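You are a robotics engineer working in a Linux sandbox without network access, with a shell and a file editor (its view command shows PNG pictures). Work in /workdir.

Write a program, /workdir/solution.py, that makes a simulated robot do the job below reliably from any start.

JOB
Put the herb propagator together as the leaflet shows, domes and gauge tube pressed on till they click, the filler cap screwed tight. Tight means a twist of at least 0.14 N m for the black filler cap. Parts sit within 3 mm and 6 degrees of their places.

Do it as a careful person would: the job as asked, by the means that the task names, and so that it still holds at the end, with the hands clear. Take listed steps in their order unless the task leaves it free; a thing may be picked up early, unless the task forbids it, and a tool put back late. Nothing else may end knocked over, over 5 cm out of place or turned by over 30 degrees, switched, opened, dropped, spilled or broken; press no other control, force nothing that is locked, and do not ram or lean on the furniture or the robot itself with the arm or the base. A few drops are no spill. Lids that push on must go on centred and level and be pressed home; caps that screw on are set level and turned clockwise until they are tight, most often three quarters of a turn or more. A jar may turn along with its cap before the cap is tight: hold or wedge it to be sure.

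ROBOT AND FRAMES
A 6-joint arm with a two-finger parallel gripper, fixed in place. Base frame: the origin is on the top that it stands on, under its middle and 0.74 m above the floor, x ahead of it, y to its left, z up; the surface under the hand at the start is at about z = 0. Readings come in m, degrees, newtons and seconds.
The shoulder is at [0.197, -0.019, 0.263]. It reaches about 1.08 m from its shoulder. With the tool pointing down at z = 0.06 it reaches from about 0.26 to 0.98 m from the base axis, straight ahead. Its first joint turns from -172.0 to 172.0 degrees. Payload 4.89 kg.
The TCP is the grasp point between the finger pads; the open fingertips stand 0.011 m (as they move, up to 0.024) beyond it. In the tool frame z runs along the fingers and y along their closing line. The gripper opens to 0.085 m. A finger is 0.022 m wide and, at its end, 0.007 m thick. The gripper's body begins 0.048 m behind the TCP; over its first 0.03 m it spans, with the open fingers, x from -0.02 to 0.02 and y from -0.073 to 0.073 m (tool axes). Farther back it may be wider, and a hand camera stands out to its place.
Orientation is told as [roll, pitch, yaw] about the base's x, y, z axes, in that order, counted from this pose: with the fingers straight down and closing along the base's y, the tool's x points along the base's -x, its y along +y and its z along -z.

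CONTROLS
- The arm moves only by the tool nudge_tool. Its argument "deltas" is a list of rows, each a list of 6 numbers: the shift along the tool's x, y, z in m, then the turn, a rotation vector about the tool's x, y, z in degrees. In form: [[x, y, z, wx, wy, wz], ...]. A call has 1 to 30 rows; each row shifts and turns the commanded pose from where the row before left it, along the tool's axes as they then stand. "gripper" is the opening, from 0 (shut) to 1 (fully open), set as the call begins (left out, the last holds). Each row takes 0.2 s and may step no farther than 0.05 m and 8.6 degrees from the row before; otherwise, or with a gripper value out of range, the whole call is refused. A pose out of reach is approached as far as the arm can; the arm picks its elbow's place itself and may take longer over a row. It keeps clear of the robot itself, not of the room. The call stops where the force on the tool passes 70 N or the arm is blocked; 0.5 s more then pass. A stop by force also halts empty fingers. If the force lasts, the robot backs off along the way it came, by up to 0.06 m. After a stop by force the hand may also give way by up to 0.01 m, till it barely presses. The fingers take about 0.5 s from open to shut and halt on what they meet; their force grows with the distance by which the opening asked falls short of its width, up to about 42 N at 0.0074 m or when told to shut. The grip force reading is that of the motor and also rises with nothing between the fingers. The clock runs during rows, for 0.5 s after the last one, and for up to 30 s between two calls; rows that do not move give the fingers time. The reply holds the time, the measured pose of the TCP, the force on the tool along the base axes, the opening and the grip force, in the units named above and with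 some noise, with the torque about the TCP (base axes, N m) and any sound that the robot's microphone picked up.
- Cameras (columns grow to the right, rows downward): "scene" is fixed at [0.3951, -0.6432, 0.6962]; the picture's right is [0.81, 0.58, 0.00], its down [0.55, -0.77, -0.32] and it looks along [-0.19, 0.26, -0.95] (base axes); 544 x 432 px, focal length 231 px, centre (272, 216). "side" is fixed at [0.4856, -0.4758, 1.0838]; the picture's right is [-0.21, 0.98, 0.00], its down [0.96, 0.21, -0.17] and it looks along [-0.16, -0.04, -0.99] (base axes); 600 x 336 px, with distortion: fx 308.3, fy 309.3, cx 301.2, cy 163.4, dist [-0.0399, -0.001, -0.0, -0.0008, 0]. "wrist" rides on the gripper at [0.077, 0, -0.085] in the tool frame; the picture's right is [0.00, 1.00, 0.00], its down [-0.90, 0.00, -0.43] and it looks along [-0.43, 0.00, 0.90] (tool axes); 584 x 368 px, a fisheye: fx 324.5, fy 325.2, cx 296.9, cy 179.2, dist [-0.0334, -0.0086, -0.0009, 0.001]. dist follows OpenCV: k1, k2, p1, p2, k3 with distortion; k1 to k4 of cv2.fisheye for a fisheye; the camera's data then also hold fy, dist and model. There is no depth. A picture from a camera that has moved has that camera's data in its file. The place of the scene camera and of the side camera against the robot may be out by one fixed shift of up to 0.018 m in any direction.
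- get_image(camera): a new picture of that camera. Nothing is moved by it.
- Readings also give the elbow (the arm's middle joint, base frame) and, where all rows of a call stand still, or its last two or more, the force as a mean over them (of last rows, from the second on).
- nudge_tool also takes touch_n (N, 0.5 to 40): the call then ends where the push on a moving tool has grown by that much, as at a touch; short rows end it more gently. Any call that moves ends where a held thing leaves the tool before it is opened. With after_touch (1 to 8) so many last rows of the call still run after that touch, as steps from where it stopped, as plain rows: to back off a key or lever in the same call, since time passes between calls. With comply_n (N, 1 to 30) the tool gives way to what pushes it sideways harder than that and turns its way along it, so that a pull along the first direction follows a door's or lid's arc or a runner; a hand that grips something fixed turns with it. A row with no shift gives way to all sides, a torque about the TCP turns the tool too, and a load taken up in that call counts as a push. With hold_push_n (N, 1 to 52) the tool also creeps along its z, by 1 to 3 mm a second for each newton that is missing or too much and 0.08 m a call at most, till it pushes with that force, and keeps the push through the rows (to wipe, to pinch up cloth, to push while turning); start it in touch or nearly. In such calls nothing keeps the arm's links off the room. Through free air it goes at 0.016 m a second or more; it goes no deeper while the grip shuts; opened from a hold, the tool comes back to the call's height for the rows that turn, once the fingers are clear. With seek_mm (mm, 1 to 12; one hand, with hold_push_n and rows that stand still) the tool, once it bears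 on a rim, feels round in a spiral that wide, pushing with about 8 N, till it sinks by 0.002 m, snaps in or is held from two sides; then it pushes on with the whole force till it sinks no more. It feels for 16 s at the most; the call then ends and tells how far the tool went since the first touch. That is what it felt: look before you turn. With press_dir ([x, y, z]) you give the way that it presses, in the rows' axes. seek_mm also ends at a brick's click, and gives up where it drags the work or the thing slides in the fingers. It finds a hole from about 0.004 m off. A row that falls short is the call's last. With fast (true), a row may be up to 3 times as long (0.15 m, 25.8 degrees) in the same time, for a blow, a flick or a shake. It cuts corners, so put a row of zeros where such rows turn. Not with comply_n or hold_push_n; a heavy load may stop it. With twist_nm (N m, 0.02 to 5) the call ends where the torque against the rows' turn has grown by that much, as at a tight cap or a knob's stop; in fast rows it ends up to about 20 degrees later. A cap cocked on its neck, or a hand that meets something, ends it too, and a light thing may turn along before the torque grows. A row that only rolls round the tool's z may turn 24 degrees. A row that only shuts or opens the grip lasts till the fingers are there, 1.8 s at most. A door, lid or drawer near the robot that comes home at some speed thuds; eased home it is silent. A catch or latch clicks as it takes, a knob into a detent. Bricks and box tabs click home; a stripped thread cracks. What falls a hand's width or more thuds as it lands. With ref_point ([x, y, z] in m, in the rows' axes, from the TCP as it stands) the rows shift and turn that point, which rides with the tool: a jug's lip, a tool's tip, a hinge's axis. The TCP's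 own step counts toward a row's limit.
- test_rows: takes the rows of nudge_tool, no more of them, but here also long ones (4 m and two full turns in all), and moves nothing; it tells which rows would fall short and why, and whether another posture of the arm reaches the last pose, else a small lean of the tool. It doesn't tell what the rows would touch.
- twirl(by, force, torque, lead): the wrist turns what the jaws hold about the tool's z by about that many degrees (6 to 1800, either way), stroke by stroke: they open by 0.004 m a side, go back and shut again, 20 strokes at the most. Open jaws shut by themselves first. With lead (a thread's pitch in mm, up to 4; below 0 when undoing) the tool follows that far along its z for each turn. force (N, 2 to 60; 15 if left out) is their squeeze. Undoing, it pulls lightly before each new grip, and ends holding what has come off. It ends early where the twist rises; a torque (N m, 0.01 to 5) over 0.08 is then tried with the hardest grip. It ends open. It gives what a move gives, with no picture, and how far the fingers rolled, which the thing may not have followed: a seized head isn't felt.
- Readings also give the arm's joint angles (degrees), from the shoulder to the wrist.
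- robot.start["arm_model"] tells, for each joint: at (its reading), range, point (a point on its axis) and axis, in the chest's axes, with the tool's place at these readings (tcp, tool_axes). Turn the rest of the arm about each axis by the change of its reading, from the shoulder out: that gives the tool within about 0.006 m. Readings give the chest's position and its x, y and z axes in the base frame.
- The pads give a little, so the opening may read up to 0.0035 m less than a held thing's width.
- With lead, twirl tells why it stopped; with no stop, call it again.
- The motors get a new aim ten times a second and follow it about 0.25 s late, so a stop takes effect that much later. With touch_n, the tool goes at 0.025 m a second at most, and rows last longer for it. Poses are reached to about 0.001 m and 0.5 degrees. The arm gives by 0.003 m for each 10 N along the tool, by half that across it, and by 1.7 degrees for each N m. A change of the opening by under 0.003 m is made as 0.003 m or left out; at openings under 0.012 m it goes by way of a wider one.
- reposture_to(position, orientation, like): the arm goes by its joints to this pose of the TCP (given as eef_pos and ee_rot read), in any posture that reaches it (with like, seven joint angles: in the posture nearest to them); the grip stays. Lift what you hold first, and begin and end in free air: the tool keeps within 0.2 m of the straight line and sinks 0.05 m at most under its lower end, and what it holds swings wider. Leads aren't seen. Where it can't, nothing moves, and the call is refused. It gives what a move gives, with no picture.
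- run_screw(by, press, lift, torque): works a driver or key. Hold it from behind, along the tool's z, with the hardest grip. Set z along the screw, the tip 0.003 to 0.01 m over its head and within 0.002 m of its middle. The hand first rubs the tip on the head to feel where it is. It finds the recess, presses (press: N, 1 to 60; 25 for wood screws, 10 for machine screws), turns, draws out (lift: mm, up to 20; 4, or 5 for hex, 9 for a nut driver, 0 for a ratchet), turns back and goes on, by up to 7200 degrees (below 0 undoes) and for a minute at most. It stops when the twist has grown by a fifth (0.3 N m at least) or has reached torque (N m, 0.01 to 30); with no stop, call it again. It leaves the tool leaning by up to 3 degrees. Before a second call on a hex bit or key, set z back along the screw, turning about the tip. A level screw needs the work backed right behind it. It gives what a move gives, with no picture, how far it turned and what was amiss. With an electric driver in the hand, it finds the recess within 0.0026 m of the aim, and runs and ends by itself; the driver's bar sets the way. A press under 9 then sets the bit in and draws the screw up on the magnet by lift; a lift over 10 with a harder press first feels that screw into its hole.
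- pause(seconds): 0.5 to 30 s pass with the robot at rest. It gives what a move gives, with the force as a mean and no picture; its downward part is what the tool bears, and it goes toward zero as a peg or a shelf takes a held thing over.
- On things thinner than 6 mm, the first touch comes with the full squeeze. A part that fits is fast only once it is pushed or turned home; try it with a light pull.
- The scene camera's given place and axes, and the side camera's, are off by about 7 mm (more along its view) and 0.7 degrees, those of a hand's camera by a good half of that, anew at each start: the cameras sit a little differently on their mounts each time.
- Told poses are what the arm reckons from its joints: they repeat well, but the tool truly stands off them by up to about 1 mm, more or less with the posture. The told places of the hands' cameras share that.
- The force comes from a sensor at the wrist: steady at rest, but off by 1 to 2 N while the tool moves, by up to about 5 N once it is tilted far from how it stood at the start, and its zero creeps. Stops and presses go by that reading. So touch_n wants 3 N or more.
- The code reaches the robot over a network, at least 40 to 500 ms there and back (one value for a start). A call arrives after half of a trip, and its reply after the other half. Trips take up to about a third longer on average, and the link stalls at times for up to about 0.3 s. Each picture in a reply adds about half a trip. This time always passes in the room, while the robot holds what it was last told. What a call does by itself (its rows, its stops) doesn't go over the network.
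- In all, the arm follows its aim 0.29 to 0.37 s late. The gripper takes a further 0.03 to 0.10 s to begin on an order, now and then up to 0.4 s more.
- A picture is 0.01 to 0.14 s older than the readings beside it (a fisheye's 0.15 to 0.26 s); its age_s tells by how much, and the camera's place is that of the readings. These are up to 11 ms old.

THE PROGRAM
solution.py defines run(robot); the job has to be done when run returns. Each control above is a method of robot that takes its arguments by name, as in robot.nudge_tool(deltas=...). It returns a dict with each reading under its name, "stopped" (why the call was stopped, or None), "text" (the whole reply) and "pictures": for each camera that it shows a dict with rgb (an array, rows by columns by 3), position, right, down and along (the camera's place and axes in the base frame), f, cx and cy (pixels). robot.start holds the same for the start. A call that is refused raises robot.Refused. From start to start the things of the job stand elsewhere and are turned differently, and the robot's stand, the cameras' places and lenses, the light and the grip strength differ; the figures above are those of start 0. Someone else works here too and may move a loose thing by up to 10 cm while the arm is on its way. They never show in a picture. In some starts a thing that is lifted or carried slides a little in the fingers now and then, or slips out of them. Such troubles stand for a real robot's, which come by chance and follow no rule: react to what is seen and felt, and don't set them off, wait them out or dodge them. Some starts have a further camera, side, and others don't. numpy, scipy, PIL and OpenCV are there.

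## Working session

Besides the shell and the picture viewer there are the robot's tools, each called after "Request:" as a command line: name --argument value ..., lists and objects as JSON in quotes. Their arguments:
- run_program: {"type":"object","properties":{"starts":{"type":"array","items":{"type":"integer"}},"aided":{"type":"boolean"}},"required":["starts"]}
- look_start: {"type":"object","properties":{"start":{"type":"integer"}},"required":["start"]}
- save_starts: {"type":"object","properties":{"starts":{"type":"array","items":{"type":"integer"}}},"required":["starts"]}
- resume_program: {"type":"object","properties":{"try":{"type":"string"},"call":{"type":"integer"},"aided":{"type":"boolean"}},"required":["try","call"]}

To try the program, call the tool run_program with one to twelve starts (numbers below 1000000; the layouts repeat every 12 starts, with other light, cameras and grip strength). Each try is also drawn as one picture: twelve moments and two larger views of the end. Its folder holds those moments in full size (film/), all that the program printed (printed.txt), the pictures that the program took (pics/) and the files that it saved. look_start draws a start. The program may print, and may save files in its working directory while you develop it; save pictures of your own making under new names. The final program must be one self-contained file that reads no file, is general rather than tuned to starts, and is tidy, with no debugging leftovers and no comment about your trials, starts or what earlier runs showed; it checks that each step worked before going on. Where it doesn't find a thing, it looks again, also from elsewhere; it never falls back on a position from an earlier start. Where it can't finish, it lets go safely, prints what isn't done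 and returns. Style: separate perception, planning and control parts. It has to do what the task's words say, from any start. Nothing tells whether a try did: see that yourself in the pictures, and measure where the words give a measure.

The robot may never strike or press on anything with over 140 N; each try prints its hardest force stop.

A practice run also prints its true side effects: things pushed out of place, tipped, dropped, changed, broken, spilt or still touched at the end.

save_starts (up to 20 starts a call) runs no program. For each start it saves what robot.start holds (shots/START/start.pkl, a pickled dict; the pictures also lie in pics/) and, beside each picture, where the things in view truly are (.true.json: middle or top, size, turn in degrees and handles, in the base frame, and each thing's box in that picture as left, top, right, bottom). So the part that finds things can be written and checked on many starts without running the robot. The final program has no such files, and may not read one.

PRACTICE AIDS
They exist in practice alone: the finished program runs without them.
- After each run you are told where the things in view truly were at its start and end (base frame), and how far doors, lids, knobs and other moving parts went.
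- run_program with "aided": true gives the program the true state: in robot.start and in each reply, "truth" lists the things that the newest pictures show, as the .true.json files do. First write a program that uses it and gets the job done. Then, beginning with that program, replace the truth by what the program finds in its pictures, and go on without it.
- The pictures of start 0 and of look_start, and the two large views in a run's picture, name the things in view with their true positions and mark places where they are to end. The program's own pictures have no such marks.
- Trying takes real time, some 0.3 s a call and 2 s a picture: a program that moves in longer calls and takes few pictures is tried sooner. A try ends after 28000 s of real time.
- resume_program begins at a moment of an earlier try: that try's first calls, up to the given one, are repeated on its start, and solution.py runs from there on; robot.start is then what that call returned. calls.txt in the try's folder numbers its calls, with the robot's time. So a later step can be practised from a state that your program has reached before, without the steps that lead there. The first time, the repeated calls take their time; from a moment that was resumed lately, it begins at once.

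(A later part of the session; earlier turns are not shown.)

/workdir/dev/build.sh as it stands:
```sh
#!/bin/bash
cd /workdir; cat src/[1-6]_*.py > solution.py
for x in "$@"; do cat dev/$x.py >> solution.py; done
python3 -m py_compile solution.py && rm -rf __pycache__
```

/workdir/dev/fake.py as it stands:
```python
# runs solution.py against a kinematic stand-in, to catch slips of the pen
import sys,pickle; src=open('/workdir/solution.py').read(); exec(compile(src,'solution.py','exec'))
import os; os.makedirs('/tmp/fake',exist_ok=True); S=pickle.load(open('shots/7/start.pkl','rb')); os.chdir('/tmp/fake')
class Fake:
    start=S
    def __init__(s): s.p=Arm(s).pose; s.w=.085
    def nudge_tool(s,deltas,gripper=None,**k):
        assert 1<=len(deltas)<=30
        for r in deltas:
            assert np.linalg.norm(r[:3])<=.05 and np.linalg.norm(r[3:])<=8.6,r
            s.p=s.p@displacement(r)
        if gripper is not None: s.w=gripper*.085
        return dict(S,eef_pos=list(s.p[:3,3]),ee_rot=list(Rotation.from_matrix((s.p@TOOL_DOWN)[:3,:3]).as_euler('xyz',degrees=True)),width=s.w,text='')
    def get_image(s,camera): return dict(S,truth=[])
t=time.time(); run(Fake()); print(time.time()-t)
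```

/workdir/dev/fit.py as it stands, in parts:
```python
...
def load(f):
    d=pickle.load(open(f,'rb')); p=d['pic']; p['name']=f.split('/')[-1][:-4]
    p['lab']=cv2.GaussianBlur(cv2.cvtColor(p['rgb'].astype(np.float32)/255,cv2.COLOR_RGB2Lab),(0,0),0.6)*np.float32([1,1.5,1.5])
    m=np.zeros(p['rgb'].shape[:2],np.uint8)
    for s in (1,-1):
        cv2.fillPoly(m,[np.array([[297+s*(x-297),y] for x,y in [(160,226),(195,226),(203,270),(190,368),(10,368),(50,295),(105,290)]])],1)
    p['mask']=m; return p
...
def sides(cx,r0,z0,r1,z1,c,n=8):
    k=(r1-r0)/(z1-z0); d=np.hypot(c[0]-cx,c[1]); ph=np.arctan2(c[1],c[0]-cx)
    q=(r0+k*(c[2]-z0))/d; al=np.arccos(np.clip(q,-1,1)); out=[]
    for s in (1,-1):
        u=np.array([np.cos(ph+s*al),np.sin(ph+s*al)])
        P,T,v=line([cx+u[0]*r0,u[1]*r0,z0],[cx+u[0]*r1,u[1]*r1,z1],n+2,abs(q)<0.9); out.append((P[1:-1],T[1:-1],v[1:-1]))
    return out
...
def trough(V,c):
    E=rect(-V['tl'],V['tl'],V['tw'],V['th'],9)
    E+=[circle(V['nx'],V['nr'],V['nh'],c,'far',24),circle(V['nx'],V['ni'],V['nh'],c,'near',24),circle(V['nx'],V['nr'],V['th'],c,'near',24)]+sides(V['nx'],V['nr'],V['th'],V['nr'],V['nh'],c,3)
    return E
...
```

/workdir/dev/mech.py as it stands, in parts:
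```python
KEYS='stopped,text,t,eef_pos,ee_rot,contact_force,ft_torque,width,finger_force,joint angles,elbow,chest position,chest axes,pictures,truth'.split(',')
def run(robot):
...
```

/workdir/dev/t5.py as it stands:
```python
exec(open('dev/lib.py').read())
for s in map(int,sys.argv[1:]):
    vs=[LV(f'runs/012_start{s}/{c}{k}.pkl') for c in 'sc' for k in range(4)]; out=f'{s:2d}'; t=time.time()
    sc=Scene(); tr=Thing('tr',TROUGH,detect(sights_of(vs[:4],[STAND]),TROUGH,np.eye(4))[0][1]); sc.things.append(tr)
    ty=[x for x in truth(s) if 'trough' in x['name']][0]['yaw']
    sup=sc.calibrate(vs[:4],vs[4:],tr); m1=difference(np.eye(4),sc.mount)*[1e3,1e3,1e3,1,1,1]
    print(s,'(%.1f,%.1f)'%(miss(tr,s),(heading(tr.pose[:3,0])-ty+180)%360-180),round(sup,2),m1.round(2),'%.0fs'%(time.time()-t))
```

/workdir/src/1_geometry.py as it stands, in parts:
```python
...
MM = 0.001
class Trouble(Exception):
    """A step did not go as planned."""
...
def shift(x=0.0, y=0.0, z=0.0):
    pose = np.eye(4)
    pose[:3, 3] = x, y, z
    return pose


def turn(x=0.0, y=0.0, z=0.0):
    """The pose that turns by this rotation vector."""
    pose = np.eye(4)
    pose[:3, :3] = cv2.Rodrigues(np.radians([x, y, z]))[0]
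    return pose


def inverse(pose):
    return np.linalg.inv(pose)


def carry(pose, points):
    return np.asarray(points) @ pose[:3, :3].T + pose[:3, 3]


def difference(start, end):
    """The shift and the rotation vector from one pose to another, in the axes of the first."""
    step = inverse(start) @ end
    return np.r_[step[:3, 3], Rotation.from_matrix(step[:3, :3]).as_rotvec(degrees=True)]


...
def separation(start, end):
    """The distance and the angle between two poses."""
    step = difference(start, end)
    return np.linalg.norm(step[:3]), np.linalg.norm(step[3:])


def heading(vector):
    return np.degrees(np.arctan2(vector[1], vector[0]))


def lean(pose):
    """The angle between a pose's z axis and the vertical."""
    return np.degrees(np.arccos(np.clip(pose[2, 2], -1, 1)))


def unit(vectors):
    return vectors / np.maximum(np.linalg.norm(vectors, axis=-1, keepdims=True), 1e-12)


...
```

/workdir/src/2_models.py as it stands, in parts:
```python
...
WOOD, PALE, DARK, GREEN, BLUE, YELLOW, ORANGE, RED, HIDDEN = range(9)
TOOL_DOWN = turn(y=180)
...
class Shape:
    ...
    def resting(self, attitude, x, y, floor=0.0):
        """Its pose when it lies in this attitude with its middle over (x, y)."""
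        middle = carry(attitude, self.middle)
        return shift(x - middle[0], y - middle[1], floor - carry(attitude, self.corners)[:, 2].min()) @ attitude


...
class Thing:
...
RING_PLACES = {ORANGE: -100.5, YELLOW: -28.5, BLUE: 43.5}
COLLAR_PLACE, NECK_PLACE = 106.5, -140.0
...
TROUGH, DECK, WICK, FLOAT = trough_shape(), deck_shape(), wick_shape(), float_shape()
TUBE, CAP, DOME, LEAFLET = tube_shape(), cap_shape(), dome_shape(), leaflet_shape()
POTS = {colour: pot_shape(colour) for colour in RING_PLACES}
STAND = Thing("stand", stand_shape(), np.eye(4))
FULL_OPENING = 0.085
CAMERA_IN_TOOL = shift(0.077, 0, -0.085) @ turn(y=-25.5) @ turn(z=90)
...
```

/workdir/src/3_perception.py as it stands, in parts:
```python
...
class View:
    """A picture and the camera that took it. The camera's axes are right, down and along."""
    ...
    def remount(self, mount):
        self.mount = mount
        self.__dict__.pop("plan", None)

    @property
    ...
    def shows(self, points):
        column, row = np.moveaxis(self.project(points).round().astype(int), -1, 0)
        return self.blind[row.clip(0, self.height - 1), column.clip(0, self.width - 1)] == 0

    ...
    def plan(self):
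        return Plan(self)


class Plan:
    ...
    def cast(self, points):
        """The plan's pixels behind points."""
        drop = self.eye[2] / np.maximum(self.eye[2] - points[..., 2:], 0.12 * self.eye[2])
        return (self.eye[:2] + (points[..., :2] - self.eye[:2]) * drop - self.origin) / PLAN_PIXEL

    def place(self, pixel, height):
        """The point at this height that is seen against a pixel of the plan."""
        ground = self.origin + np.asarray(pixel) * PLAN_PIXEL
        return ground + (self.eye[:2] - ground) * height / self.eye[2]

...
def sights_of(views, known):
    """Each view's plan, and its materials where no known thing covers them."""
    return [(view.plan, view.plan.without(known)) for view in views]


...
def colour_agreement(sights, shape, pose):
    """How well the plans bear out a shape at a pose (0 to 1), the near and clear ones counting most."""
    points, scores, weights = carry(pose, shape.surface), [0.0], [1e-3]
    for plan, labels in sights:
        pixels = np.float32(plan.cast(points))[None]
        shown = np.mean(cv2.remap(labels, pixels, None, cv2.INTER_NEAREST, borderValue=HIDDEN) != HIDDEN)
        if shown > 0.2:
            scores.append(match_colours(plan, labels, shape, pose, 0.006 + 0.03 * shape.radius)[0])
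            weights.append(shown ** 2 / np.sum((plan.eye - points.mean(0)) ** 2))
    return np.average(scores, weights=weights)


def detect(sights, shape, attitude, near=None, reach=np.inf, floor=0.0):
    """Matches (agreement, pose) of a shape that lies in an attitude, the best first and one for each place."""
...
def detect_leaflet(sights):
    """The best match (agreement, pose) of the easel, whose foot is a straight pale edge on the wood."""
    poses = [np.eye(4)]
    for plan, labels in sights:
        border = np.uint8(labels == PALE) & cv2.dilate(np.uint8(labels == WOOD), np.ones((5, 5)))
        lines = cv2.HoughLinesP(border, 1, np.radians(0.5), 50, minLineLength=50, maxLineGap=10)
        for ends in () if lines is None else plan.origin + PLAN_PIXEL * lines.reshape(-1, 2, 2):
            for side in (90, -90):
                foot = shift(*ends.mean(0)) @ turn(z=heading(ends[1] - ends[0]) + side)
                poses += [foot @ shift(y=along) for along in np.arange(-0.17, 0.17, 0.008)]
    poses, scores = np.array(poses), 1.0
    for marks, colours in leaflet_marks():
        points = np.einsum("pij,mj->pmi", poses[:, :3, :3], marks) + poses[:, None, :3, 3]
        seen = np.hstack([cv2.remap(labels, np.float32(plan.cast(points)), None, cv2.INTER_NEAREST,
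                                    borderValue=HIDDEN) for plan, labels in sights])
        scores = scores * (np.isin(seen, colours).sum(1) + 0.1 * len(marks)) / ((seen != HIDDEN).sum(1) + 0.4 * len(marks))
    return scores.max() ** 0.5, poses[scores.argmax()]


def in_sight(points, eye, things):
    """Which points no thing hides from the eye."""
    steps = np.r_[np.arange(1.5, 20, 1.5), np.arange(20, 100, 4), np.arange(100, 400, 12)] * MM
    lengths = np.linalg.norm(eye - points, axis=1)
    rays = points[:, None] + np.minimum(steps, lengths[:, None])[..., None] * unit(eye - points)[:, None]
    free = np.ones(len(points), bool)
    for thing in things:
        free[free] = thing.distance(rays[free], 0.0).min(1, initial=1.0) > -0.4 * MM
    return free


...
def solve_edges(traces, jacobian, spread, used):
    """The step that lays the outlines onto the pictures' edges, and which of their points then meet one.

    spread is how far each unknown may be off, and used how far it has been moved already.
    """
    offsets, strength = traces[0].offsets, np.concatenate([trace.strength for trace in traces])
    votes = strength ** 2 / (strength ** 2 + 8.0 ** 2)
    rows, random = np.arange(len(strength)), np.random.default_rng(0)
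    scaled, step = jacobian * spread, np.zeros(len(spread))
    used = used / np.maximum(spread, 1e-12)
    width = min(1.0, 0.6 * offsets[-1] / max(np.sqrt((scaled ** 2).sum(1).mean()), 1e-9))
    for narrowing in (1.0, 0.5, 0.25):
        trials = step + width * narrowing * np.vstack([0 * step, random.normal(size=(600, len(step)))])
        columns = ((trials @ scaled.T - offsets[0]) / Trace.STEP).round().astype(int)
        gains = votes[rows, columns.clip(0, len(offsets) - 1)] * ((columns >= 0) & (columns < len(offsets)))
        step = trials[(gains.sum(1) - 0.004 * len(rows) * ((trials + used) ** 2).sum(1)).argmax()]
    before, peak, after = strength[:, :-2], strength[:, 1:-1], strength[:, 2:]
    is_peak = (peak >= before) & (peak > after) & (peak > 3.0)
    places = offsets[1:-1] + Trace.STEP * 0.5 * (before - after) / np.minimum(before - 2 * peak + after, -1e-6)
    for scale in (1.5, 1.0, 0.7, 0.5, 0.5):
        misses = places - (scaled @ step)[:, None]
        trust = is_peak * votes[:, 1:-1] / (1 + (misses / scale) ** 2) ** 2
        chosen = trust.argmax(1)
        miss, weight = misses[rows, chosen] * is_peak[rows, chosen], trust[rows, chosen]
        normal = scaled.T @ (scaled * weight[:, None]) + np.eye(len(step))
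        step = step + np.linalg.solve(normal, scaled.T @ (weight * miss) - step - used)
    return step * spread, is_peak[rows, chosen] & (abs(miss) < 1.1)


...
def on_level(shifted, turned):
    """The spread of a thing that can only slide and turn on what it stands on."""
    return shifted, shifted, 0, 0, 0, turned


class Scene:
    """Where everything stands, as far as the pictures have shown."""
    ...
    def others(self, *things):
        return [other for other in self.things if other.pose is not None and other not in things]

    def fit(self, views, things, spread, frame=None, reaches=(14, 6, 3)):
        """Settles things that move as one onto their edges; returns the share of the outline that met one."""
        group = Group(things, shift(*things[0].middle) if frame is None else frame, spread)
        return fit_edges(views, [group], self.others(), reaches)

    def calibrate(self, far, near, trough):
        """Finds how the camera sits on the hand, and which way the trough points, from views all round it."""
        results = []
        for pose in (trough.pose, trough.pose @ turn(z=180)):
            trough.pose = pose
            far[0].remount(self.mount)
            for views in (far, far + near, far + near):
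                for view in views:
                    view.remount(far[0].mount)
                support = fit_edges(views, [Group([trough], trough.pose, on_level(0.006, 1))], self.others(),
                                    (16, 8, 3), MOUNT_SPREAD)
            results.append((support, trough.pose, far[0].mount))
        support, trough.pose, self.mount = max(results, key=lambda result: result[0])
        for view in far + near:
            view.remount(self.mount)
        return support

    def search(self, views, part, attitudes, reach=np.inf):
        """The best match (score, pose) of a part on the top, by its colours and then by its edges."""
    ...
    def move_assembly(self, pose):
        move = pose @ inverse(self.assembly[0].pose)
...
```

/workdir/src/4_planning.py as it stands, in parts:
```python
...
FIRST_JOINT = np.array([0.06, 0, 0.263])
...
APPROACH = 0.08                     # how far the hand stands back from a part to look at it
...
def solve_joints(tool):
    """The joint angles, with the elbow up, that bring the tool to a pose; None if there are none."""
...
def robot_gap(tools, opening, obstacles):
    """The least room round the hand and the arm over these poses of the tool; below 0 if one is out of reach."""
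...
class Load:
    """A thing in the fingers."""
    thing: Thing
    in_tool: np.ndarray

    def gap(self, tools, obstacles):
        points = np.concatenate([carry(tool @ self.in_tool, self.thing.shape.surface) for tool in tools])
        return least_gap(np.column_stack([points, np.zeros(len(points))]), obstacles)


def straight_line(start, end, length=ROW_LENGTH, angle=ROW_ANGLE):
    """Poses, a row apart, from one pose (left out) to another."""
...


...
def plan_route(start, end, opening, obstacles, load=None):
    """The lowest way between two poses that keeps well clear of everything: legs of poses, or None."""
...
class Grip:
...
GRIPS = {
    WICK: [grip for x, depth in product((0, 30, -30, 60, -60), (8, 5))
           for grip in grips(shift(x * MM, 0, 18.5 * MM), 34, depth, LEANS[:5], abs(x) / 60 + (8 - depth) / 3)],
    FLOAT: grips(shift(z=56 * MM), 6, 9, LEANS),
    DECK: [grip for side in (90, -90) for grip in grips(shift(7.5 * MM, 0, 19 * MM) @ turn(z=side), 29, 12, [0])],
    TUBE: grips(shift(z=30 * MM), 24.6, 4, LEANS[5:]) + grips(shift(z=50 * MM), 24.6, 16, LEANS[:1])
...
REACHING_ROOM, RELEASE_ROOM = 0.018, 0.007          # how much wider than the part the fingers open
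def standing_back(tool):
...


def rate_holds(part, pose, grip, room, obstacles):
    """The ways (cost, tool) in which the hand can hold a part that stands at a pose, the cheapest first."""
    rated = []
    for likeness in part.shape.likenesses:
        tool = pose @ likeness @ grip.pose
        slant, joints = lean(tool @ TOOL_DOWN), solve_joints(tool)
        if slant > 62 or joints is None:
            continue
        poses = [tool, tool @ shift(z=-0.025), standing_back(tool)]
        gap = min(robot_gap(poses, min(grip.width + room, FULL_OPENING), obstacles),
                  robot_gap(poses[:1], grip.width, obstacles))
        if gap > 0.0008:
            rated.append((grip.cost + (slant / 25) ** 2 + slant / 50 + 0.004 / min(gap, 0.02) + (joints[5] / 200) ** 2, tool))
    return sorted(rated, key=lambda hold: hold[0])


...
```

```bash
cd /workdir && python3 - <<'E'
s=open('src/3_perception.py').read()
s=s.replace('''        self.__dict__.pop("plan", None)
''','''        for derived in ("plan", "blind"):
            self.__dict__.pop(derived, None)
''')
open('src/3_perception.py','w').write(s)

s=open('src/4_planning.py').read()
s=s.replace('''    thing: Thing
    in_tool: np.ndarray

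''','''    thing: Thing
    in_tool: np.ndarray
    width: float

    @property
    def grip(self):
        return Grip(inverse(self.in_tool), self.width, 0.0)

''')
old=s[s.index("def rate_holds"):]
new='''def hold_gap(tool, width, room, obstacles):
    """The least room round the robot as it comes to a hold from behind or from above, and takes it."""
    poses = [tool, tool @ shift(z=-0.025), standing_back(tool)]
    gap = robot_gap(poses, min(width + room, FULL_OPENING), obstacles)
    return gap if gap <= 0 else min(gap, robot_gap([tool, shift(z=0.03) @ tool, shift(z=0.07) @ tool], width, obstacles))


def rate_holds(part, pose, grip, room, obstacles, shunned=()):
    """The ways (cost, tool) in which the hand can hold a part that stands at a pose, the cheapest first."""
    rated = []
    for likeness in part.shape.likenesses:
        tool = pose @ likeness @ grip.pose
        slant, joints = lean(tool @ TOOL_DOWN), solve_joints(tool)
        if slant > 62 or joints is None:
            continue
        gap = hold_gap(tool, grip.width, room, obstacles)
        if gap > 0.0008:
            failures = sum((np.array(separation(tool, other)) < (0.015, 25)).all() for other in shunned)
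            cost = (slant / 25) ** 2 + slant / 50 + 0.004 / min(gap, 0.02) + (joints[5] / 200) ** 2
            rated.append((grip.cost + cost + 10 * failures, tool))
    return sorted(rated, key=lambda hold: hold[0])


def plan_transfer(part, start, goal, obstacles, shunned=()):
    """The grip, and the tool's pose at the start, that best take a part from there to the goal; or None."""
    options = []
    for grip in GRIPS[part.shape]:
        picks = rate_holds(part, start, grip, REACHING_ROOM, obstacles, shunned)
        places = picks and rate_holds(part, goal, grip, RELEASE_ROOM, obstacles, shunned)
        if places:
            options.append((picks[0][0] + 1.2 * places[0][0], grip, picks[0][1]))
    return min(options, key=lambda option: option[0])[1:] if options else None


def resting_places(shape, spots):
    """Poses in which a shape can be put down on some free spots of the top."""
    attitudes = [np.eye(4)] + shape.rests
    for spot, attitude in product(spots, attitudes):
        is_round = shape.spin == 0 and lean(attitude) < 1
        for angle in (0,) if is_round else range(0, 360, 45):
            yield shape.resting(turn(z=angle) @ attitude, *spot)


def plan_stopover(part, goal, spots, obstacles):
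    """A place on the top where a part can be put and taken again in a grip that suits its goal; or None."""
    firsts = [grip for grip in GRIPS[part.shape] if rate_holds(part, part.pose, grip, REACHING_ROOM, obstacles)]
    lasts = [grip for grip in GRIPS[part.shape] if rate_holds(part, goal, grip, RELEASE_ROOM, obstacles)]
    for pose in resting_places(part.shape, spots):
        if all(any(rate_holds(part, pose, grip, REACHING_ROOM, obstacles) for grip in grips) for grips in (firsts, lasts)):
            return pose
    return None


def free_spots(views, near, radius, obstacles):
    """Places on the bare top, in easy reach and clear of everything by a radius, the nearest first."""
    grid = np.array(list(product(np.arange(-0.8, 0.8, 0.04), repeat=2)))
    grid = grid[abs(np.linalg.norm(grid, axis=1) - 0.58) < 0.2] + FIRST_JOINT[:2]
    points = np.column_stack([grid, np.full(len(grid), 0.01)])
    clear = np.min([thing.distance(points, radius) for thing in obstacles], 0) > radius
    spots = [point[:2] for point in points[clear] if is_bare(views, point[:2], radius)]
    return sorted(spots, key=lambda spot: np.linalg.norm(spot - near[:2]))


def viewpoints(target, distance, start, obstacles):
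    """Poses of the tool from which the hand camera looks down on a point, the handiest first."""
    rated, now = [], solve_joints(start)
    for angle, tilt, side in product(range(0, 360, 30), (0, 20, -20, 40), (0, 25, -25)):
        tool = shift(*target) @ turn(z=angle) @ TOOL_DOWN @ turn(x=side) @ turn(y=tilt) @ shift(z=-distance)
        joints = solve_joints(tool)
        if joints is not None:
            way = 0 if now is None else abs(joints - now).max()
            rated.append((np.hypot(tilt, side) / 10 + way / 120 + (joints[5] / 170) ** 2, tool))
    for _, tool in sorted(rated, key=lambda option: option[0]):
        if robot_gap([tool], FULL_OPENING, obstacles) > 0.015:
            if in_sight(np.array([target]), carry(tool, CAMERA_IN_TOOL[:3, 3]), obstacles)[0]:
                yield tool


def lookouts(place, height, start):
    """Four poses over a place, or as near it as is handy, that look to all sides."""
    outward = place[:2] - FIRST_JOINT[:2]
    over = shift(*FIRST_JOINT[:2] + unit(outward) * np.clip(np.linalg.norm(outward), 0.42, 0.7), height)
    ahead = solve_joints(over @ turn(z=heading(outward)) @ TOOL_DOWN)
    if ahead is None:
        return []
    poses = [over @ turn(z=ahead[0] - roll) @ TOOL_DOWN for roll in (-135, -45, 45, 135)]
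    return sorted([poses, poses[::-1]], key=lambda order: abs(solve_joints(order[0]) - solve_joints(start))[5])[0]


def nearest_likeness(shape, goal, pose):
    """Of all poses in which the shape looks as it does at the goal, the one nearest to a pose."""
    relative = inverse(goal) @ pose
    angle = heading((relative[0, 0] + relative[1, 1], relative[1, 0] - relative[0, 1]))
    if shape.spin:
        angle = round(angle * shape.spin / 360) * 360 / shape.spin
    return goal @ turn(z=angle)


@dataclass
class Step:
    """One step of the leaflet. Heights count from the seat."""
    part: Thing
    base: Thing                     # what the part goes onto
    seat: tuple                     # its place there, in millimetres
    clear: float                    # at this height it is above all that it might meet
    near: float                     # and at this one just above what guides it
    fastening: str = None

    @property
    def goal(self):
        return self.base.pose @ shift(*np.array(self.seat) * MM)


def leaflet_steps(trough):
    deck = Thing("pot deck", DECK)
    names = {ORANGE: "orange", YELLOW: "yellow", BLUE: "blue"}
    pots = {colour: Thing(f"{name} pot", POTS[colour]) for colour, name in names.items()}
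    return [Step(Thing("wick bar", WICK), trough, (0, 0, 5.8), 0.07, 0.01),
            Step(Thing("float", FLOAT), trough, (135, 0, 6), 0.07, 0.01),
            Step(deck, trough, (28.5, 0, 46.3), 0.06, 0.033),
            Step(Thing("gauge tube", TUBE), deck, (COLLAR_PLACE, 0, 5.2), 0.045, 0.017, "click"),
            Step(Thing("filler cap", CAP), trough, (NECK_PLACE, 0, 61.3), 0.045, 0.016, "screw"),
            *(Step(pot, deck, (RING_PLACES[colour], 0, -21.4), 0.065, 0.025) for colour, pot in pots.items()),
            *(Step(Thing(f"dome of the {pot.name}", DOME), pot, (0, 0, 47), 0.045, 0.013, "click")
              for pot in pots.values())]
'''
s=s.replace(old,new)
open('src/4_planning.py','w').write(s)

s=open('src/3_perception.py').read()
s=s.replace('''def in_sight(''','''def is_bare(views, spot, radius):
    """Whether the views show nothing but the wooden top round a spot."""
    points = np.array([(*spot + radius * np.array(offset), 0) for offset in product(np.linspace(-0.8, 0.8, 7), repeat=2)])
    seen = np.array([view.plan.at(view.plan.labels, points[None])[0] for view in views])
    return (seen == WOOD).any(0).mean() > 0.95


def in_sight(''')
s=s.replace('''    def place(self, pixel''','''    def at(self, labels, points):
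        """The materials that are seen at a table of points."""
        return cv2.remap(labels, np.float32(self.cast(points)), None, cv2.INTER_NEAREST, borderValue=HIDDEN)

    def place(self, pixel''')
s=s.replace('''        pixels = np.float32(plan.cast(points))[None]
        shown = np.mean(cv2.remap(labels, pixels, None, cv2.INTER_NEAREST, borderValue=HIDDEN) != HIDDEN)
''','''        shown = np.mean(plan.at(labels, points[None]) != HIDDEN)
''')
s=s.replace('''np.hstack([cv2.remap(labels, np.float32(plan.cast(points)), None, cv2.INTER_NEAREST,
                                    borderValue=HIDDEN) for plan, labels in sights])''','''np.hstack([plan.at(labels, points) for plan, labels in sights])''')
open('src/3_perception.py','w').write(s)
E
cat > src/5_control.py <<'E'


# ======================================================================================================
# Control
# ======================================================================================================

TOUCH = 5                           # newtons


class Arm:
    """Moves the hand and keeps the latest readings. The aim is the pose that the arm was last told."""

    def __init__(self, robot):
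        self.robot, self.clicks = robot, 0
        self.note(robot.start)
        self.aim = self.pose

    def note(self, reply):
        roll, pitch, yaw = reply["ee_rot"]
        self.pose = shift(*reply["eef_pos"]) @ turn(z=yaw) @ turn(y=pitch) @ turn(x=roll) @ TOOL_DOWN
        self.width, self.reply = reply["width"], reply
        self.clicks += any(sound in str(reply.get("heard")) for sound in ("snap", "click"))

    def picture(self):
        return self.robot.get_image(camera="wrist")["pictures"]["wrist"]

    def send(self, poses, **options):
        """Runs through poses that lie a row apart. Returns why it ended early, or None."""
        for first in range(0, len(poses), 30):
            batch = poses[first:first + 30]
            rows = [difference(start, end).tolist() for start, end in zip([self.aim] + batch, batch)]
            self.note(self.robot.nudge_tool(deltas=rows, **options))
            distance, angle = separation(self.pose, batch[-1])
            self.aim = (batch[-1] if angle < 1 else self.pose).copy()
            if self.reply["stopped"] or distance > 0.0025:
                self.aim[:3, 3] = self.pose[:3, 3]
            if self.reply["stopped"] or distance > 0.015 or angle > 4:
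                return self.reply["stopped"] or "out of reach"
        return None

    def follow(self, legs, **options):
        """Goes through free air, with a short rest at the end of each leg."""
        end = legs[-1][-1]
        failure = self.send([pose for leg in legs for pose in leg + leg[-1:]] + [end], **options)
        if not failure and not np.allclose(self.aim, end):
            failure = self.send(straight_line(self.aim, end) + [end] * 2)
        if failure:
            raise Trouble(f"the arm stopped on its way ({failure})")

    def move(self, pose, **options):
        self.follow([straight_line(self.aim, pose)], **options)

    def feel(self, pose):
        """Goes slowly toward a pose; returns whether something was in the way."""
        return bool(self.send(straight_line(self.aim, pose, 0.01) + [pose] * 2, touch_n=TOUCH))

    def set_fingers(self, opening):
        self.send([self.aim] * 3, gripper=min(opening / FULL_OPENING, 1.0))

    def press(self, force, **options):
        """Pushes straight down with a force, whichever way the hand leans."""
        self.send([self.aim] * 12, hold_push_n=force, press_dir=(-self.aim[2, :3]).tolist(), **options)
        self.aim = self.pose

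    def twirl(self, angle, torque):
        """Turns what lies between the fingers; returns how far they rolled, and whether the torque was met."""
        self.note(self.robot.twirl(by=angle, force=30, torque=torque, lead=3))
        self.aim = self.pose
        return self.reply.get("fingers rolled", 0.0), "twist" in (self.reply["stopped"] or "")
E
cat > src/6_job.py <<'E'


# ======================================================================================================
# The job
# ======================================================================================================

SURVEY_HEIGHT = 0.37
ATTEMPTS = 8
FOUND, STILL_THERE = 0.55, 0.45     # the least score of a search, and the least support of an outline
IN_FINGERS = (0.003, 0.0005, 0.003, 0.5, 3, 0.7)            # how far a held part may be off, in the tool's axes
CAP_TORQUE = 0.24                   # newton metres


class Job:
    def __init__(self, robot):
        self.arm, self.scene = Arm(robot), Scene()
        self.trough = Thing("trough", TROUGH)
        self.steps = leaflet_steps(self.trough)
        self.scene.things += [self.trough] + [step.part for step in self.steps]
        self.overview = []                          # views of the whole top
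        self.load = None
        self.shunned = []                           # holds that went wrong

    # ---- moving and looking

    def look(self):
        return View(self.arm.picture(), self.scene.mount, self.arm.width)

    def obstacles(self):
        return self.scene.others(self.load and self.load.thing)

    def travel(self, pose, opening=FULL_OPENING):
        """Takes the hand to a pose; empty fingers open as asked on the way."""
        breadth = self.load.width if self.load else max(opening, self.arm.width)
        legs = plan_route(self.arm.aim, pose, breadth, self.obstacles(), self.load)
        if legs is None:
            self.shunned.append(pose @ shift(z=APPROACH))
            raise Trouble("there is no clear way")
        self.arm.follow(legs, **{} if self.load else {"gripper": min(opening / FULL_OPENING, 1.0)})

    def look_from(self, pose):
        self.travel(pose)
        return self.look()

    def look_round(self, place, height=SURVEY_HEIGHT):
        poses = lookouts(place, height, self.arm.aim)
        return [self.look_from(pose) for pose in poses if robot_gap([pose], FULL_OPENING, self.obstacles()) > 0.015]

    def look_at(self, point, distance, avoid=(), hidden=None):
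        """A view down onto a point, from another side than the views to avoid."""
        for pose in viewpoints(point, distance, self.arm.aim, self.scene.others(hidden)):
            eye = carry(pose, CAMERA_IN_TOOL[:3, 3])
            if all(np.linalg.norm(eye - view.eye) > 0.1 for view in avoid):
                return self.look_from(pose)
        raise Trouble("there is no place to look from")

    def stations(self):
        """Places from which to search the top."""
        centre = self.trough.middle
        return [centre] + [carry(shift(*centre) @ turn(z=angle), (0.33, 0, 0)) for angle in (0, 180, 60, 240, 120, 300)]

    # ---- finding things

    def survey(self):
        """Finds the trough and the leaflet, calibrates the hand camera, and then finds every part."""
        start = [View(picture, opening=self.arm.width if name == "wrist" else None)
                 for name, picture in self.arm.robot.start["pictures"].items()]
        glimpses = [pose[:3, 3] for agreement, pose in detect(sights_of(start, [STAND]), TROUGH, np.eye(4))[:2]]
        self.arm.move(shift(z=max(0.0, SURVEY_HEIGHT - self.arm.aim[2, 3])) @ self.arm.aim)
        sweep = [carry(turn(z=angle), self.arm.aim[:3, 3]) for angle in (0, 45, -45, 90, -90, 135, -135)]
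        for place in glimpses + sweep:
            self.overview = self.look_round(place)
            matches = detect(sights_of(self.overview, [STAND]), TROUGH, np.eye(4))
            if matches and matches[0][0] > 0.55:
                self.trough.pose = matches[0][1]
                break
        else:
            raise Trouble("the trough is not to be seen")
        if np.linalg.norm((self.trough.middle - place)[:2]) > 0.1:
            self.overview = self.look_round(self.trough.middle)
        self.scene.assembly.append(self.trough)
        agreement, pose = detect_leaflet(sights_of(self.overview, self.scene.others()))
        if agreement > 0.35:
            self.scene.things.append(Thing("leaflet", LEAFLET, pose))
        if self.scene.calibrate(self.overview, self.look_round(self.trough.middle, 0.17), self.trough) < 0.8:
            raise Trouble("the pictures of the trough do not agree")
        parts = sorted((step.part for step in self.steps), key=lambda part: -part.shape.radius)
        for station in self.stations()[1:] + [None]:
            for part in parts:
                if part.pose is None:
                    self.spot(self.overview, part)
            if station is None or all(part.pose is not None for part in parts):
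                break
            self.overview += self.look_round(station)

    def spot(self, views, part, reach=np.inf, fallen=False):
        """Looks for a loose part in views; returns whether it is there."""
        attitudes = [np.eye(4)] + (part.shape.rests if fallen or part.shape is TUBE else [])
        score, pose = self.scene.search(views, part, attitudes, reach)
        if score > FOUND:
            part.pose = pose
        return score > FOUND

    def inspect(self, part, reach, fallen):
        """Looks for a part round where it was last seen, till a close view shows it; returns whether one did."""
        views = []
        for distance in (0.13, 0.2, 0.26, 0.13):
            expected = part.middle
            views.append(self.look_at(expected, distance, views, part))
            if self.spot(views[-1:], part, reach, fallen):
                if distance > 0.13 or np.linalg.norm(part.middle - expected) > 0.05:
                    views = [self.look_at(part.middle, 0.13, (), part)]
                    if not self.spot(views, part, 0.13, fallen):
                        continue
                self.check_neighbours(views[-1], part)
                return True
        return False

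    def find(self, part, fallen):
        """Makes sure where a loose part is: close by, and if need be all over the top."""
        if part.pose is not None and self.inspect(part, 0.3 if fallen else 0.13, fallen):
            return
        for station in self.stations():
            part.pose = None
            if self.spot(self.look_round(station), part, fallen=True) and self.inspect(part, 0.13, True):
                return
        part.pose = None
        raise Trouble("it is not to be seen")

    def check_neighbours(self, view, part):
        """Notes whether a loose thing near a part has been moved."""
        for other in self.scene.others(part, *self.scene.assembly):
            if other.shape in GRIPS and np.linalg.norm(other.middle - part.middle) < 0.25:
                points = carry(other.pose, other.shape.surface)
                if (view.shows(points) & in_sight(points, view.eye, self.scene.others(other))).mean() > 0.7:
                    before = other.pose
                    if self.scene.fit([view], [other], on_level(0.002, 1)) < STILL_THERE:
                        other.pose = before
                        self.spot([view], other, 0.13)

    def check_assembly(self, view):
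        """Follows the trough and all in it in a view; returns whether it has stayed where it was."""
        before = self.trough.pose
        if self.scene.fit([view], self.scene.assembly, on_level(0.002, 0.4)) > STILL_THERE:
            return separation(before, self.trough.pose)[0] < 0.006
        self.scene.move_assembly(before)
        return False

    # ---- taking and leaving

    def reach_round(self, part, tool, width):
        """Brings the open fingers round a part, and watches that it stays where it is meanwhile."""
        self.travel(standing_back(tool), min(width + REACHING_ROOM, FULL_OPENING))
        for back in (0.035, 0.0):
            if self.arm.feel(tool @ shift(z=-back)):
                self.shunned.append(tool)
                raise Trouble("the hand met something")
            before = part.pose
            support = self.scene.fit([self.look()], [part], on_level(0.002, 1))
            if support < STILL_THERE or separation(before, part.pose)[0] > 0.006:
                part.pose = before
                raise Trouble("it is no longer where it was")
            tool = part.pose @ inverse(before) @ tool
        if separation(self.arm.pose, tool)[0] > 0.0015:
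            self.arm.feel(tool @ inverse(self.arm.pose) @ self.arm.aim)
        return tool

    def grasp(self, part, grip, tool):
        tool = self.reach_round(part, tool, grip.width)
        self.arm.set_fingers(0.0)
        if abs(self.arm.width - grip.width) > 0.004:
            self.arm.set_fingers(grip.width + REACHING_ROOM)
            raise Trouble("the fingers did not close on it")
        along, _, deep = difference(self.arm.pose, tool)[:3]
        self.load = Load(part, shift(along, 0, deep) @ inverse(tool) @ part.pose, self.arm.width)

    def holds_load(self):
        return abs(self.arm.width - self.load.width) < min(0.005, self.load.width / 2)

    def tool_for(self, goal):
        """The tool's pose that puts the load at a goal, turned no further than need be."""
        shape, in_tool = self.load.thing.shape, self.load.in_tool
        return nearest_likeness(shape, goal, self.arm.pose @ in_tool) @ inverse(in_tool)

    def carry_to(self, goal, height):
        holds = rate_holds(self.load.thing, goal, self.load.grip, RELEASE_ROOM, self.obstacles(), self.shunned)
        if not holds:
            raise Trouble("it cannot be set down in this grip")
        self.travel(shift(z=height) @ holds[0][1])

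    def measure_load(self, view):
        """Finds how the load sits in the fingers now."""
        part = self.load.thing
        if not self.holds_load():
            raise Trouble("it slipped out of the fingers")
        for scale, reaches in ((1, (14, 6, 3)), (3, (40, 14, 6, 3))):
            part.pose = self.arm.pose @ self.load.in_tool
            if self.scene.fit([view], [part], np.array(IN_FINGERS) * scale, self.arm.pose, reaches) > STILL_THERE:
                self.load.in_tool = inverse(self.arm.pose) @ part.pose
                return
        raise Trouble("it is not to be made out in the fingers")

    def height_over(self, goal):
        return (self.arm.pose @ self.load.in_tool)[2, 3] - goal[2, 3]

    def lower(self, goal):
        """Sinks till the load bears on something."""
        if not self.arm.feel(shift(z=-self.height_over(goal) - 0.008) @ self.arm.aim):
            raise Trouble("it met nothing to bear on")
        if not self.holds_load():
            raise Trouble("it slipped out of the fingers")

    def let_go(self):
        load, self.load = self.load, None
        load.thing.pose = self.arm.pose @ load.in_tool
        self.arm.set_fingers(load.width + RELEASE_ROOM + 0.001)
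        self.arm.move(standing_back(self.arm.aim))

    def free_spots(self, part):
        return free_spots(self.overview, part.middle, part.shape.radius + 0.04, self.scene.others(part))[:24:3]

    def put_down(self, goal=None):
        """Sets the load on the top: at a goal, or else on the nearest free spot where it can lie."""
        part = self.load.thing
        for pose in resting_places(part.shape, self.free_spots(part)) if goal is None else [goal]:
            if rate_holds(part, pose, self.load.grip, RELEASE_ROOM, self.obstacles()):
                self.carry_to(pose, 0.03)
                self.lower(pose)
                return self.let_go()
        raise Trouble("there is no place to put it down")

    # ---- putting together

    def line_up(self, step):
        """Brings the load to just above its seat, judged by pictures that show both."""
        self.carry_to(step.goal, step.clear)
        for looks in range(4):
            view = self.look()
            self.measure_load(view)
            if not self.check_assembly(view):
                raise Trouble("the trough is no longer where it was")
            tool = self.tool_for(shift(z=self.height_over(step.goal)) @ step.goal)
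            distance, angle = separation(self.arm.pose @ self.load.in_tool, tool @ self.load.in_tool)
            if looks and distance < 0.0006 and angle < 1:
                return
            if robot_gap([tool, self.tool_for(step.goal)], self.load.width, self.obstacles()) < -0.001:
                raise Trouble("it has slid too far in the fingers")
            self.arm.move(tool @ inverse(self.arm.pose) @ self.arm.aim)
            if not looks and self.arm.feel(shift(z=step.near - self.height_over(step.goal)) @ self.arm.aim):
                raise Trouble("it met something above its seat")

    def set_in(self, step):
        """Lowers the load onto its seat, feeling for it if it bears on a rim, and presses what has to click."""
        clicks = self.arm.clicks
        self.lower(step.goal)
        if self.height_over(step.goal) > 0.003:
            self.arm.press(10, seek_mm=4)
        if self.height_over(step.goal) > 0.003:
            raise Trouble("it does not go into its seat")
        if step.fastening == "click":
            for force in (20, 26, 32):
                if self.arm.clicks == clicks:
                    self.arm.press(force)
            if self.arm.clicks == clicks:
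                raise Trouble("it does not click")

    def check_seated(self, step):
        """Looks whether the part that was just let go sits in its place, and makes it one with the trough."""
        part, view = step.part, self.look()
        left = part.pose
        self.check_assembly(view)
        seat = part.pose = nearest_likeness(part.shape, step.goal, left)
        support = self.scene.fit([view], [part], on_level(0.0015, 0.5))
        distance, angle = separation(seat, part.pose)
        if step.fastening == "click":
            part.pose = seat
        elif support < STILL_THERE or distance > 0.0025:
            part.pose = left
            raise Trouble("it does not sit in its place")
        self.scene.assembly.append(part)

    def screw_tight(self, cap):
        """Turns the cap clockwise till it holds the torque twice."""
        obstacles = self.scene.others(cap)
        holds = rate_holds(cap, cap.pose, GRIPS[CAP][0], REACHING_ROOM, obstacles)
        if not holds:
            raise Trouble("it cannot be reached from straight above")
        self.reach_round(cap, holds[0][1], GRIPS[CAP][0].width)
        total, stops = 0.0, 0
        for _ in range(6):
            rolled, met = self.arm.twirl(720, CAP_TORQUE)
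            total, stops = total + rolled, met * (stops + 1)
            if stops >= 2 and rolled < 30:
                break
        self.arm.move(standing_back(self.arm.aim))
        if stops < 2 or total < 200:
            raise Trouble("it does not screw tight")
        cap.pose = shift(z=-0.0043) @ cap.pose

    def recover(self, part):
        """Gets the hand clear after a trouble, and empty; returns whether the part may have fallen."""
        if self.load and not self.holds_load():
            part.pose = part.shape.resting(np.eye(4), *self.arm.pose[:2, 3])
            self.load = None
        back = shift(z=0.06) @ self.arm.aim if self.load else standing_back(self.arm.aim)
        if self.arm.aim[2, 3] < 0.2 and solve_joints(back) is not None:
            self.arm.move(back)
        if self.load:
            part.pose = self.arm.pose @ self.load.in_tool
            self.put_down()

    def install(self, step):
        """Carries out one step, beginning it anew after a trouble."""
        part, troubled = step.part, False
        for _ in range(ATTEMPTS):
            try:
                if troubled:
                    self.recover(part)
                self.find(part, troubled)
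                obstacles = self.scene.others(part)
                transfer = plan_transfer(part, part.pose, step.goal, obstacles, self.shunned)
                if transfer is None:
                    stopover = plan_stopover(part, step.goal, self.free_spots(part), obstacles)
                    if stopover is None:
                        raise Trouble("it cannot be gripped where it lies")
                    self.grasp(part, *plan_transfer(part, part.pose, stopover, obstacles, self.shunned))
                    self.put_down(stopover)
                    continue
                self.grasp(part, *transfer)
                self.line_up(step)
                self.set_in(step)
                self.let_go()
                self.check_seated(step)
                if step.fastening == "screw":
                    self.screw_tight(part)
                return
            except Trouble as trouble:
                print(f"{part.name}: {trouble}")
                troubled = True
        raise Trouble(f"the {part.name} could not be fitted")

    def run(self):
        done = 0
        try:
            self.survey()
            for step in self.steps:
                self.install(step)
                done += 1
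            print("The propagator is put together.")
        except Trouble as trouble:
            print(f"Stopped: {trouble}. Not done: {', '.join(step.part.name for step in self.steps[done:])}.")


def run(robot):
    Job(robot).run()
E
cat > dev/debug.py <<'E'


# ---- debugging
import pickle, time, traceback
np.set_printoptions(precision=2, suppress=True, linewidth=200)
def fmt(p):
    return 'None' if p is None else '(%.1f %.1f %.1f | h%.1f lean%.1f)' % (*(p[:3, 3] * 1000), heading(p[:3, 0]), min(lean(p), 180 - lean(p)))
def dd(a, b): return difference(a, b) * [1e3, 1e3, 1e3, 1, 1, 1]
LOG = open('log.txt', 'w'); DBG = {'n': 0, 'truth': [], 'calls': 0}; T0 = time.time()
def log(*a): print(*a, file=LOG, flush=True)
_print = print
def print(*a, **k):
    _print(*a, **k)
    if 'file' not in k: _print('!!!', *a, file=LOG, flush=True)
def wrap(owner, name):
    def deco(f):
        old = getattr(owner, name); setattr(owner, name, lambda *a, **k: f(old, *a, **k))
    return deco
KEY = {TROUGH: 'trough', DECK: 'deck', WICK: 'wick', FLOAT: 'float', TUBE: 'tube', CAP: 'cap', DOME: 'dome', POTS[ORANGE]: 'orange', POTS[YELLOW]: 'yellow', POTS[BLUE]: 'blue'}
SHAPES = {**{v: k for k, v in KEY.items()}, 'leaflet': LEAFLET, 'stand': STAND.shape}
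def err(thing):
    c = [t for t in DBG['truth'] if KEY.get(thing.shape, '?') in t['name']]
    if not c or thing.pose is None: return ''
    t = min(c, key=lambda t: np.linalg.norm(thing.middle - t['centre']))
    return 'err%s tilt%s' % (((thing.middle - t['centre']) * 1000).round(1), t['tilt'])
@wrap(Job, 'look')
def _(old, self):
    r = self.arm.robot.get_image(camera='wrist'); pic = r['pictures']['wrist']; DBG['truth'] = r.get('truth', [])
    DBG['n'] += 1; names = {v: k for k, v in SHAPES.items()}
    d = {'pic': {**pic, 'rgb': None}, 'png': cv2.imencode('.png', pic['rgb'][:, :, ::-1])[1], 'tool': self.arm.pose, 'width': self.arm.width, 'mount': self.scene.mount, 'truth': DBG['truth'],
         'things': [(t.name, names[t.shape], t.pose, t in self.scene.assembly) for t in self.scene.things], 'load': self.load and (self.load.thing.name, self.load.in_tool)}
    pickle.dump(d, open('v%03d.pkl' % DBG['n'], 'wb'))
    log('  look', DBG['n'], fmt(self.arm.pose), 'call', DBG['calls'], 't%.0f' % self.arm.reply['t'], 'real%.0f' % (time.time() - T0)); DBG['calls'] += 1
    return View(pic, self.scene.mount, self.arm.width)
@wrap(Arm, 'note')
def _(old, self, reply):
    old(self, reply); DBG['calls'] += reply is not self.robot.start
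    if reply.get('stopped') or reply.get('heard'): log('    stop:', str(reply.get('stopped'))[:90], '| heard', reply.get('heard'), fmt(self.pose), reply['contact_force'], 'w%.1f' % (1000 * self.width))
@wrap(Scene, 'fit')
def _(old, self, views, things, spread, frame=None, reaches=(14, 6, 3)):
    before = things[0].pose; r = old(self, views, things, spread, frame, reaches)
    f = shift(*carry(before, things[0].shape.middle)) if frame is None else frame
    log('    fit', things[0].name, len(things), '%.2f' % r, dd(f, things[0].pose @ inverse(before) @ f), err(things[0])); return r
@wrap(Scene, 'search')
def _(old, self, views, part, attitudes, reach=np.inf):
    t = time.time(); r = old(self, views, part, attitudes, reach)
    log('    search', part.name, '%.2f' % r[0], fmt(r[1]), err(Thing('', part.shape, r[1])), '%.1fs' % (time.time() - t)); return r
@wrap(Scene, 'calibrate')
def _(old, self, *a):
    r = old(self, *a); log('  calibrate %.2f' % r, dd(np.eye(4), self.mount), fmt(a[2].pose), err(a[2])); return r
@wrap(Job, 'grasp')
def _(old, self, part, grip, tool):
    log('  grasp', part.name, GRIPS[part.shape].index(grip), fmt(tool), 'gap%.1f' % (1000 * hold_gap(tool, grip.width, REACHING_ROOM, self.scene.others(part)))); old(self, part, grip, tool); log('    width %.1f' % (1000 * self.arm.width))
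@wrap(Job, 'lower')
def _(old, self, goal):
    old(self, goal); log('    bears at %.1f' % (1000 * self.height_over(goal)))
@wrap(Arm, 'press')
def _(old, self, force, **k):
    p = self.pose; old(self, force, **k); log('    press', force, k, ((self.pose - p)[:3, 3] * 1000), self.reply.get('mean force'))
@wrap(Arm, 'twirl')
def _(old, self, *a):
    r = old(self, *a); log('    twirl', r, fmt(self.pose)); return r
@wrap(Job, 'install')
def _(old, self, step):
    log('==', step.part.name, 'call', DBG['calls']); old(self, step)
E
dev/build.sh debug && sed -i 's/^t=time.time(); run(Fake())/t=time.time(); run(Fake())/' dev/fake.py && timeout 500 python3 dev/fake.py; tail -20 /tmp/fake/log.txt
```

```text
wick bar: it is not to be seen
wick bar: it is not to be seen
wick bar: it is not to be seen
wick bar: it is not to be seen
wick bar: it is not to be seen
wick bar: it is not to be seen
wick bar: it is not to be seen
wick bar: it is not to be seen
Stopped: the wick bar could not be fitted. Not done: wick bar, float, pot deck, gauge tube, filler cap, orange pot, yellow pot, blue pot, dome of the orange pot, dome of the yellow pot, dome of the blue pot.
208.86609745025635tail: cannot open '/tmp/fake/log.txt' for reading: No such file or directory
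```

```bash
cd /workdir && rm -f log.txt
```

```text
(no output)
```

Request:
run_program --starts '[7]' --aided true

```text
start 7: the program ran to its end; ended at 112 s after 40 calls; force stops 0; side effects: none; picture: runs/013_start7/film.png
truly, at the start (base frame, m): green herb trough middle [0.259, -0.523, 0.035], turned 91.0 degrees; felt wick bar middle [0.053, -0.847, 0.009], turned -61.0 degrees; red float middle [0.2, -0.296, 0.034], turned -106.0 degrees; cream pot deck middle [0.14, -0.52, 0.01], turned 90.0 degrees; orange basil pot middle [0.368, -0.585, 0.033], turned 84.0 degrees; yellow thyme pot middle [0.168, -0.86, 0.033], turned 111.0 degrees; blue mint pot middle [0.418, -0.852, 0.033], turned -3.0 degrees; clear dome middle [0.293, -0.247, 0.031], turned -136.0 degrees; clear dome middle [0.185, -0.171, 0.031], turned 118.0 degrees; clear dome middle [0.437, -0.393, 0.031], turned -146.0 degrees; clear gauge tube middle [0.524, -0.408, 0.013], turned -104.0 degrees; black filler cap middle [0.109, -0.306, 0.008], turned 169.0 degrees; herb propagator leaflet middle [-0.048, -0.51, 0.133], turned 96.0 degrees
truly, at the end (base frame, m): green herb trough middle [0.259, -0.523, 0.035], turned 91.0 degrees; felt wick bar middle [0.053, -0.847, 0.009], turned -61.0 degrees; red float middle [0.2, -0.296, 0.034], turned -106.0 degrees; cream pot deck middle [0.14, -0.52, 0.01], turned 90.0 degrees; orange basil pot middle [0.368, -0.585, 0.033], turned 84.0 degrees; yellow thyme pot middle [0.168, -0.86, 0.033], turned 111.0 degrees; blue mint pot middle [0.418, -0.852, 0.033], turned -3.0 degrees; clear dome middle [0.293, -0.247, 0.031], turned -136.0 degrees; clear dome middle [0.185, -0.171, 0.031], turned 118.0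 degrees; clear dome middle [0.437, -0.393, 0.031], turned -146.0 degrees; clear gauge tube middle [0.524, -0.408, 0.013], turned -104.0 degrees; black filler cap middle [0.109, -0.306, 0.008], turned 169.0 degrees; herb propagator leaflet middle [-0.048, -0.51, 0.133], turned 96.0 degrees
wick bar: it cannot be gripped where it lies
wick bar: it cannot be gripped where it lies
wick bar: it cannot be gripped where it lies
wick bar: it cannot be gripped where it lies
wick bar: it cannot be gripped where it lies
wick bar: it cannot be gripped where it lies
wick bar: it cannot be gripped where it lies
wick bar: it cannot be gripped where it lies
Stopped: the wick bar could not be fitted. Not done: wick bar, float, pot deck, gauge tube, filler cap, orange pot, yellow pot, blue pot, dome of the orange pot, dome of the yellow pot, dome of the blue pot.
```

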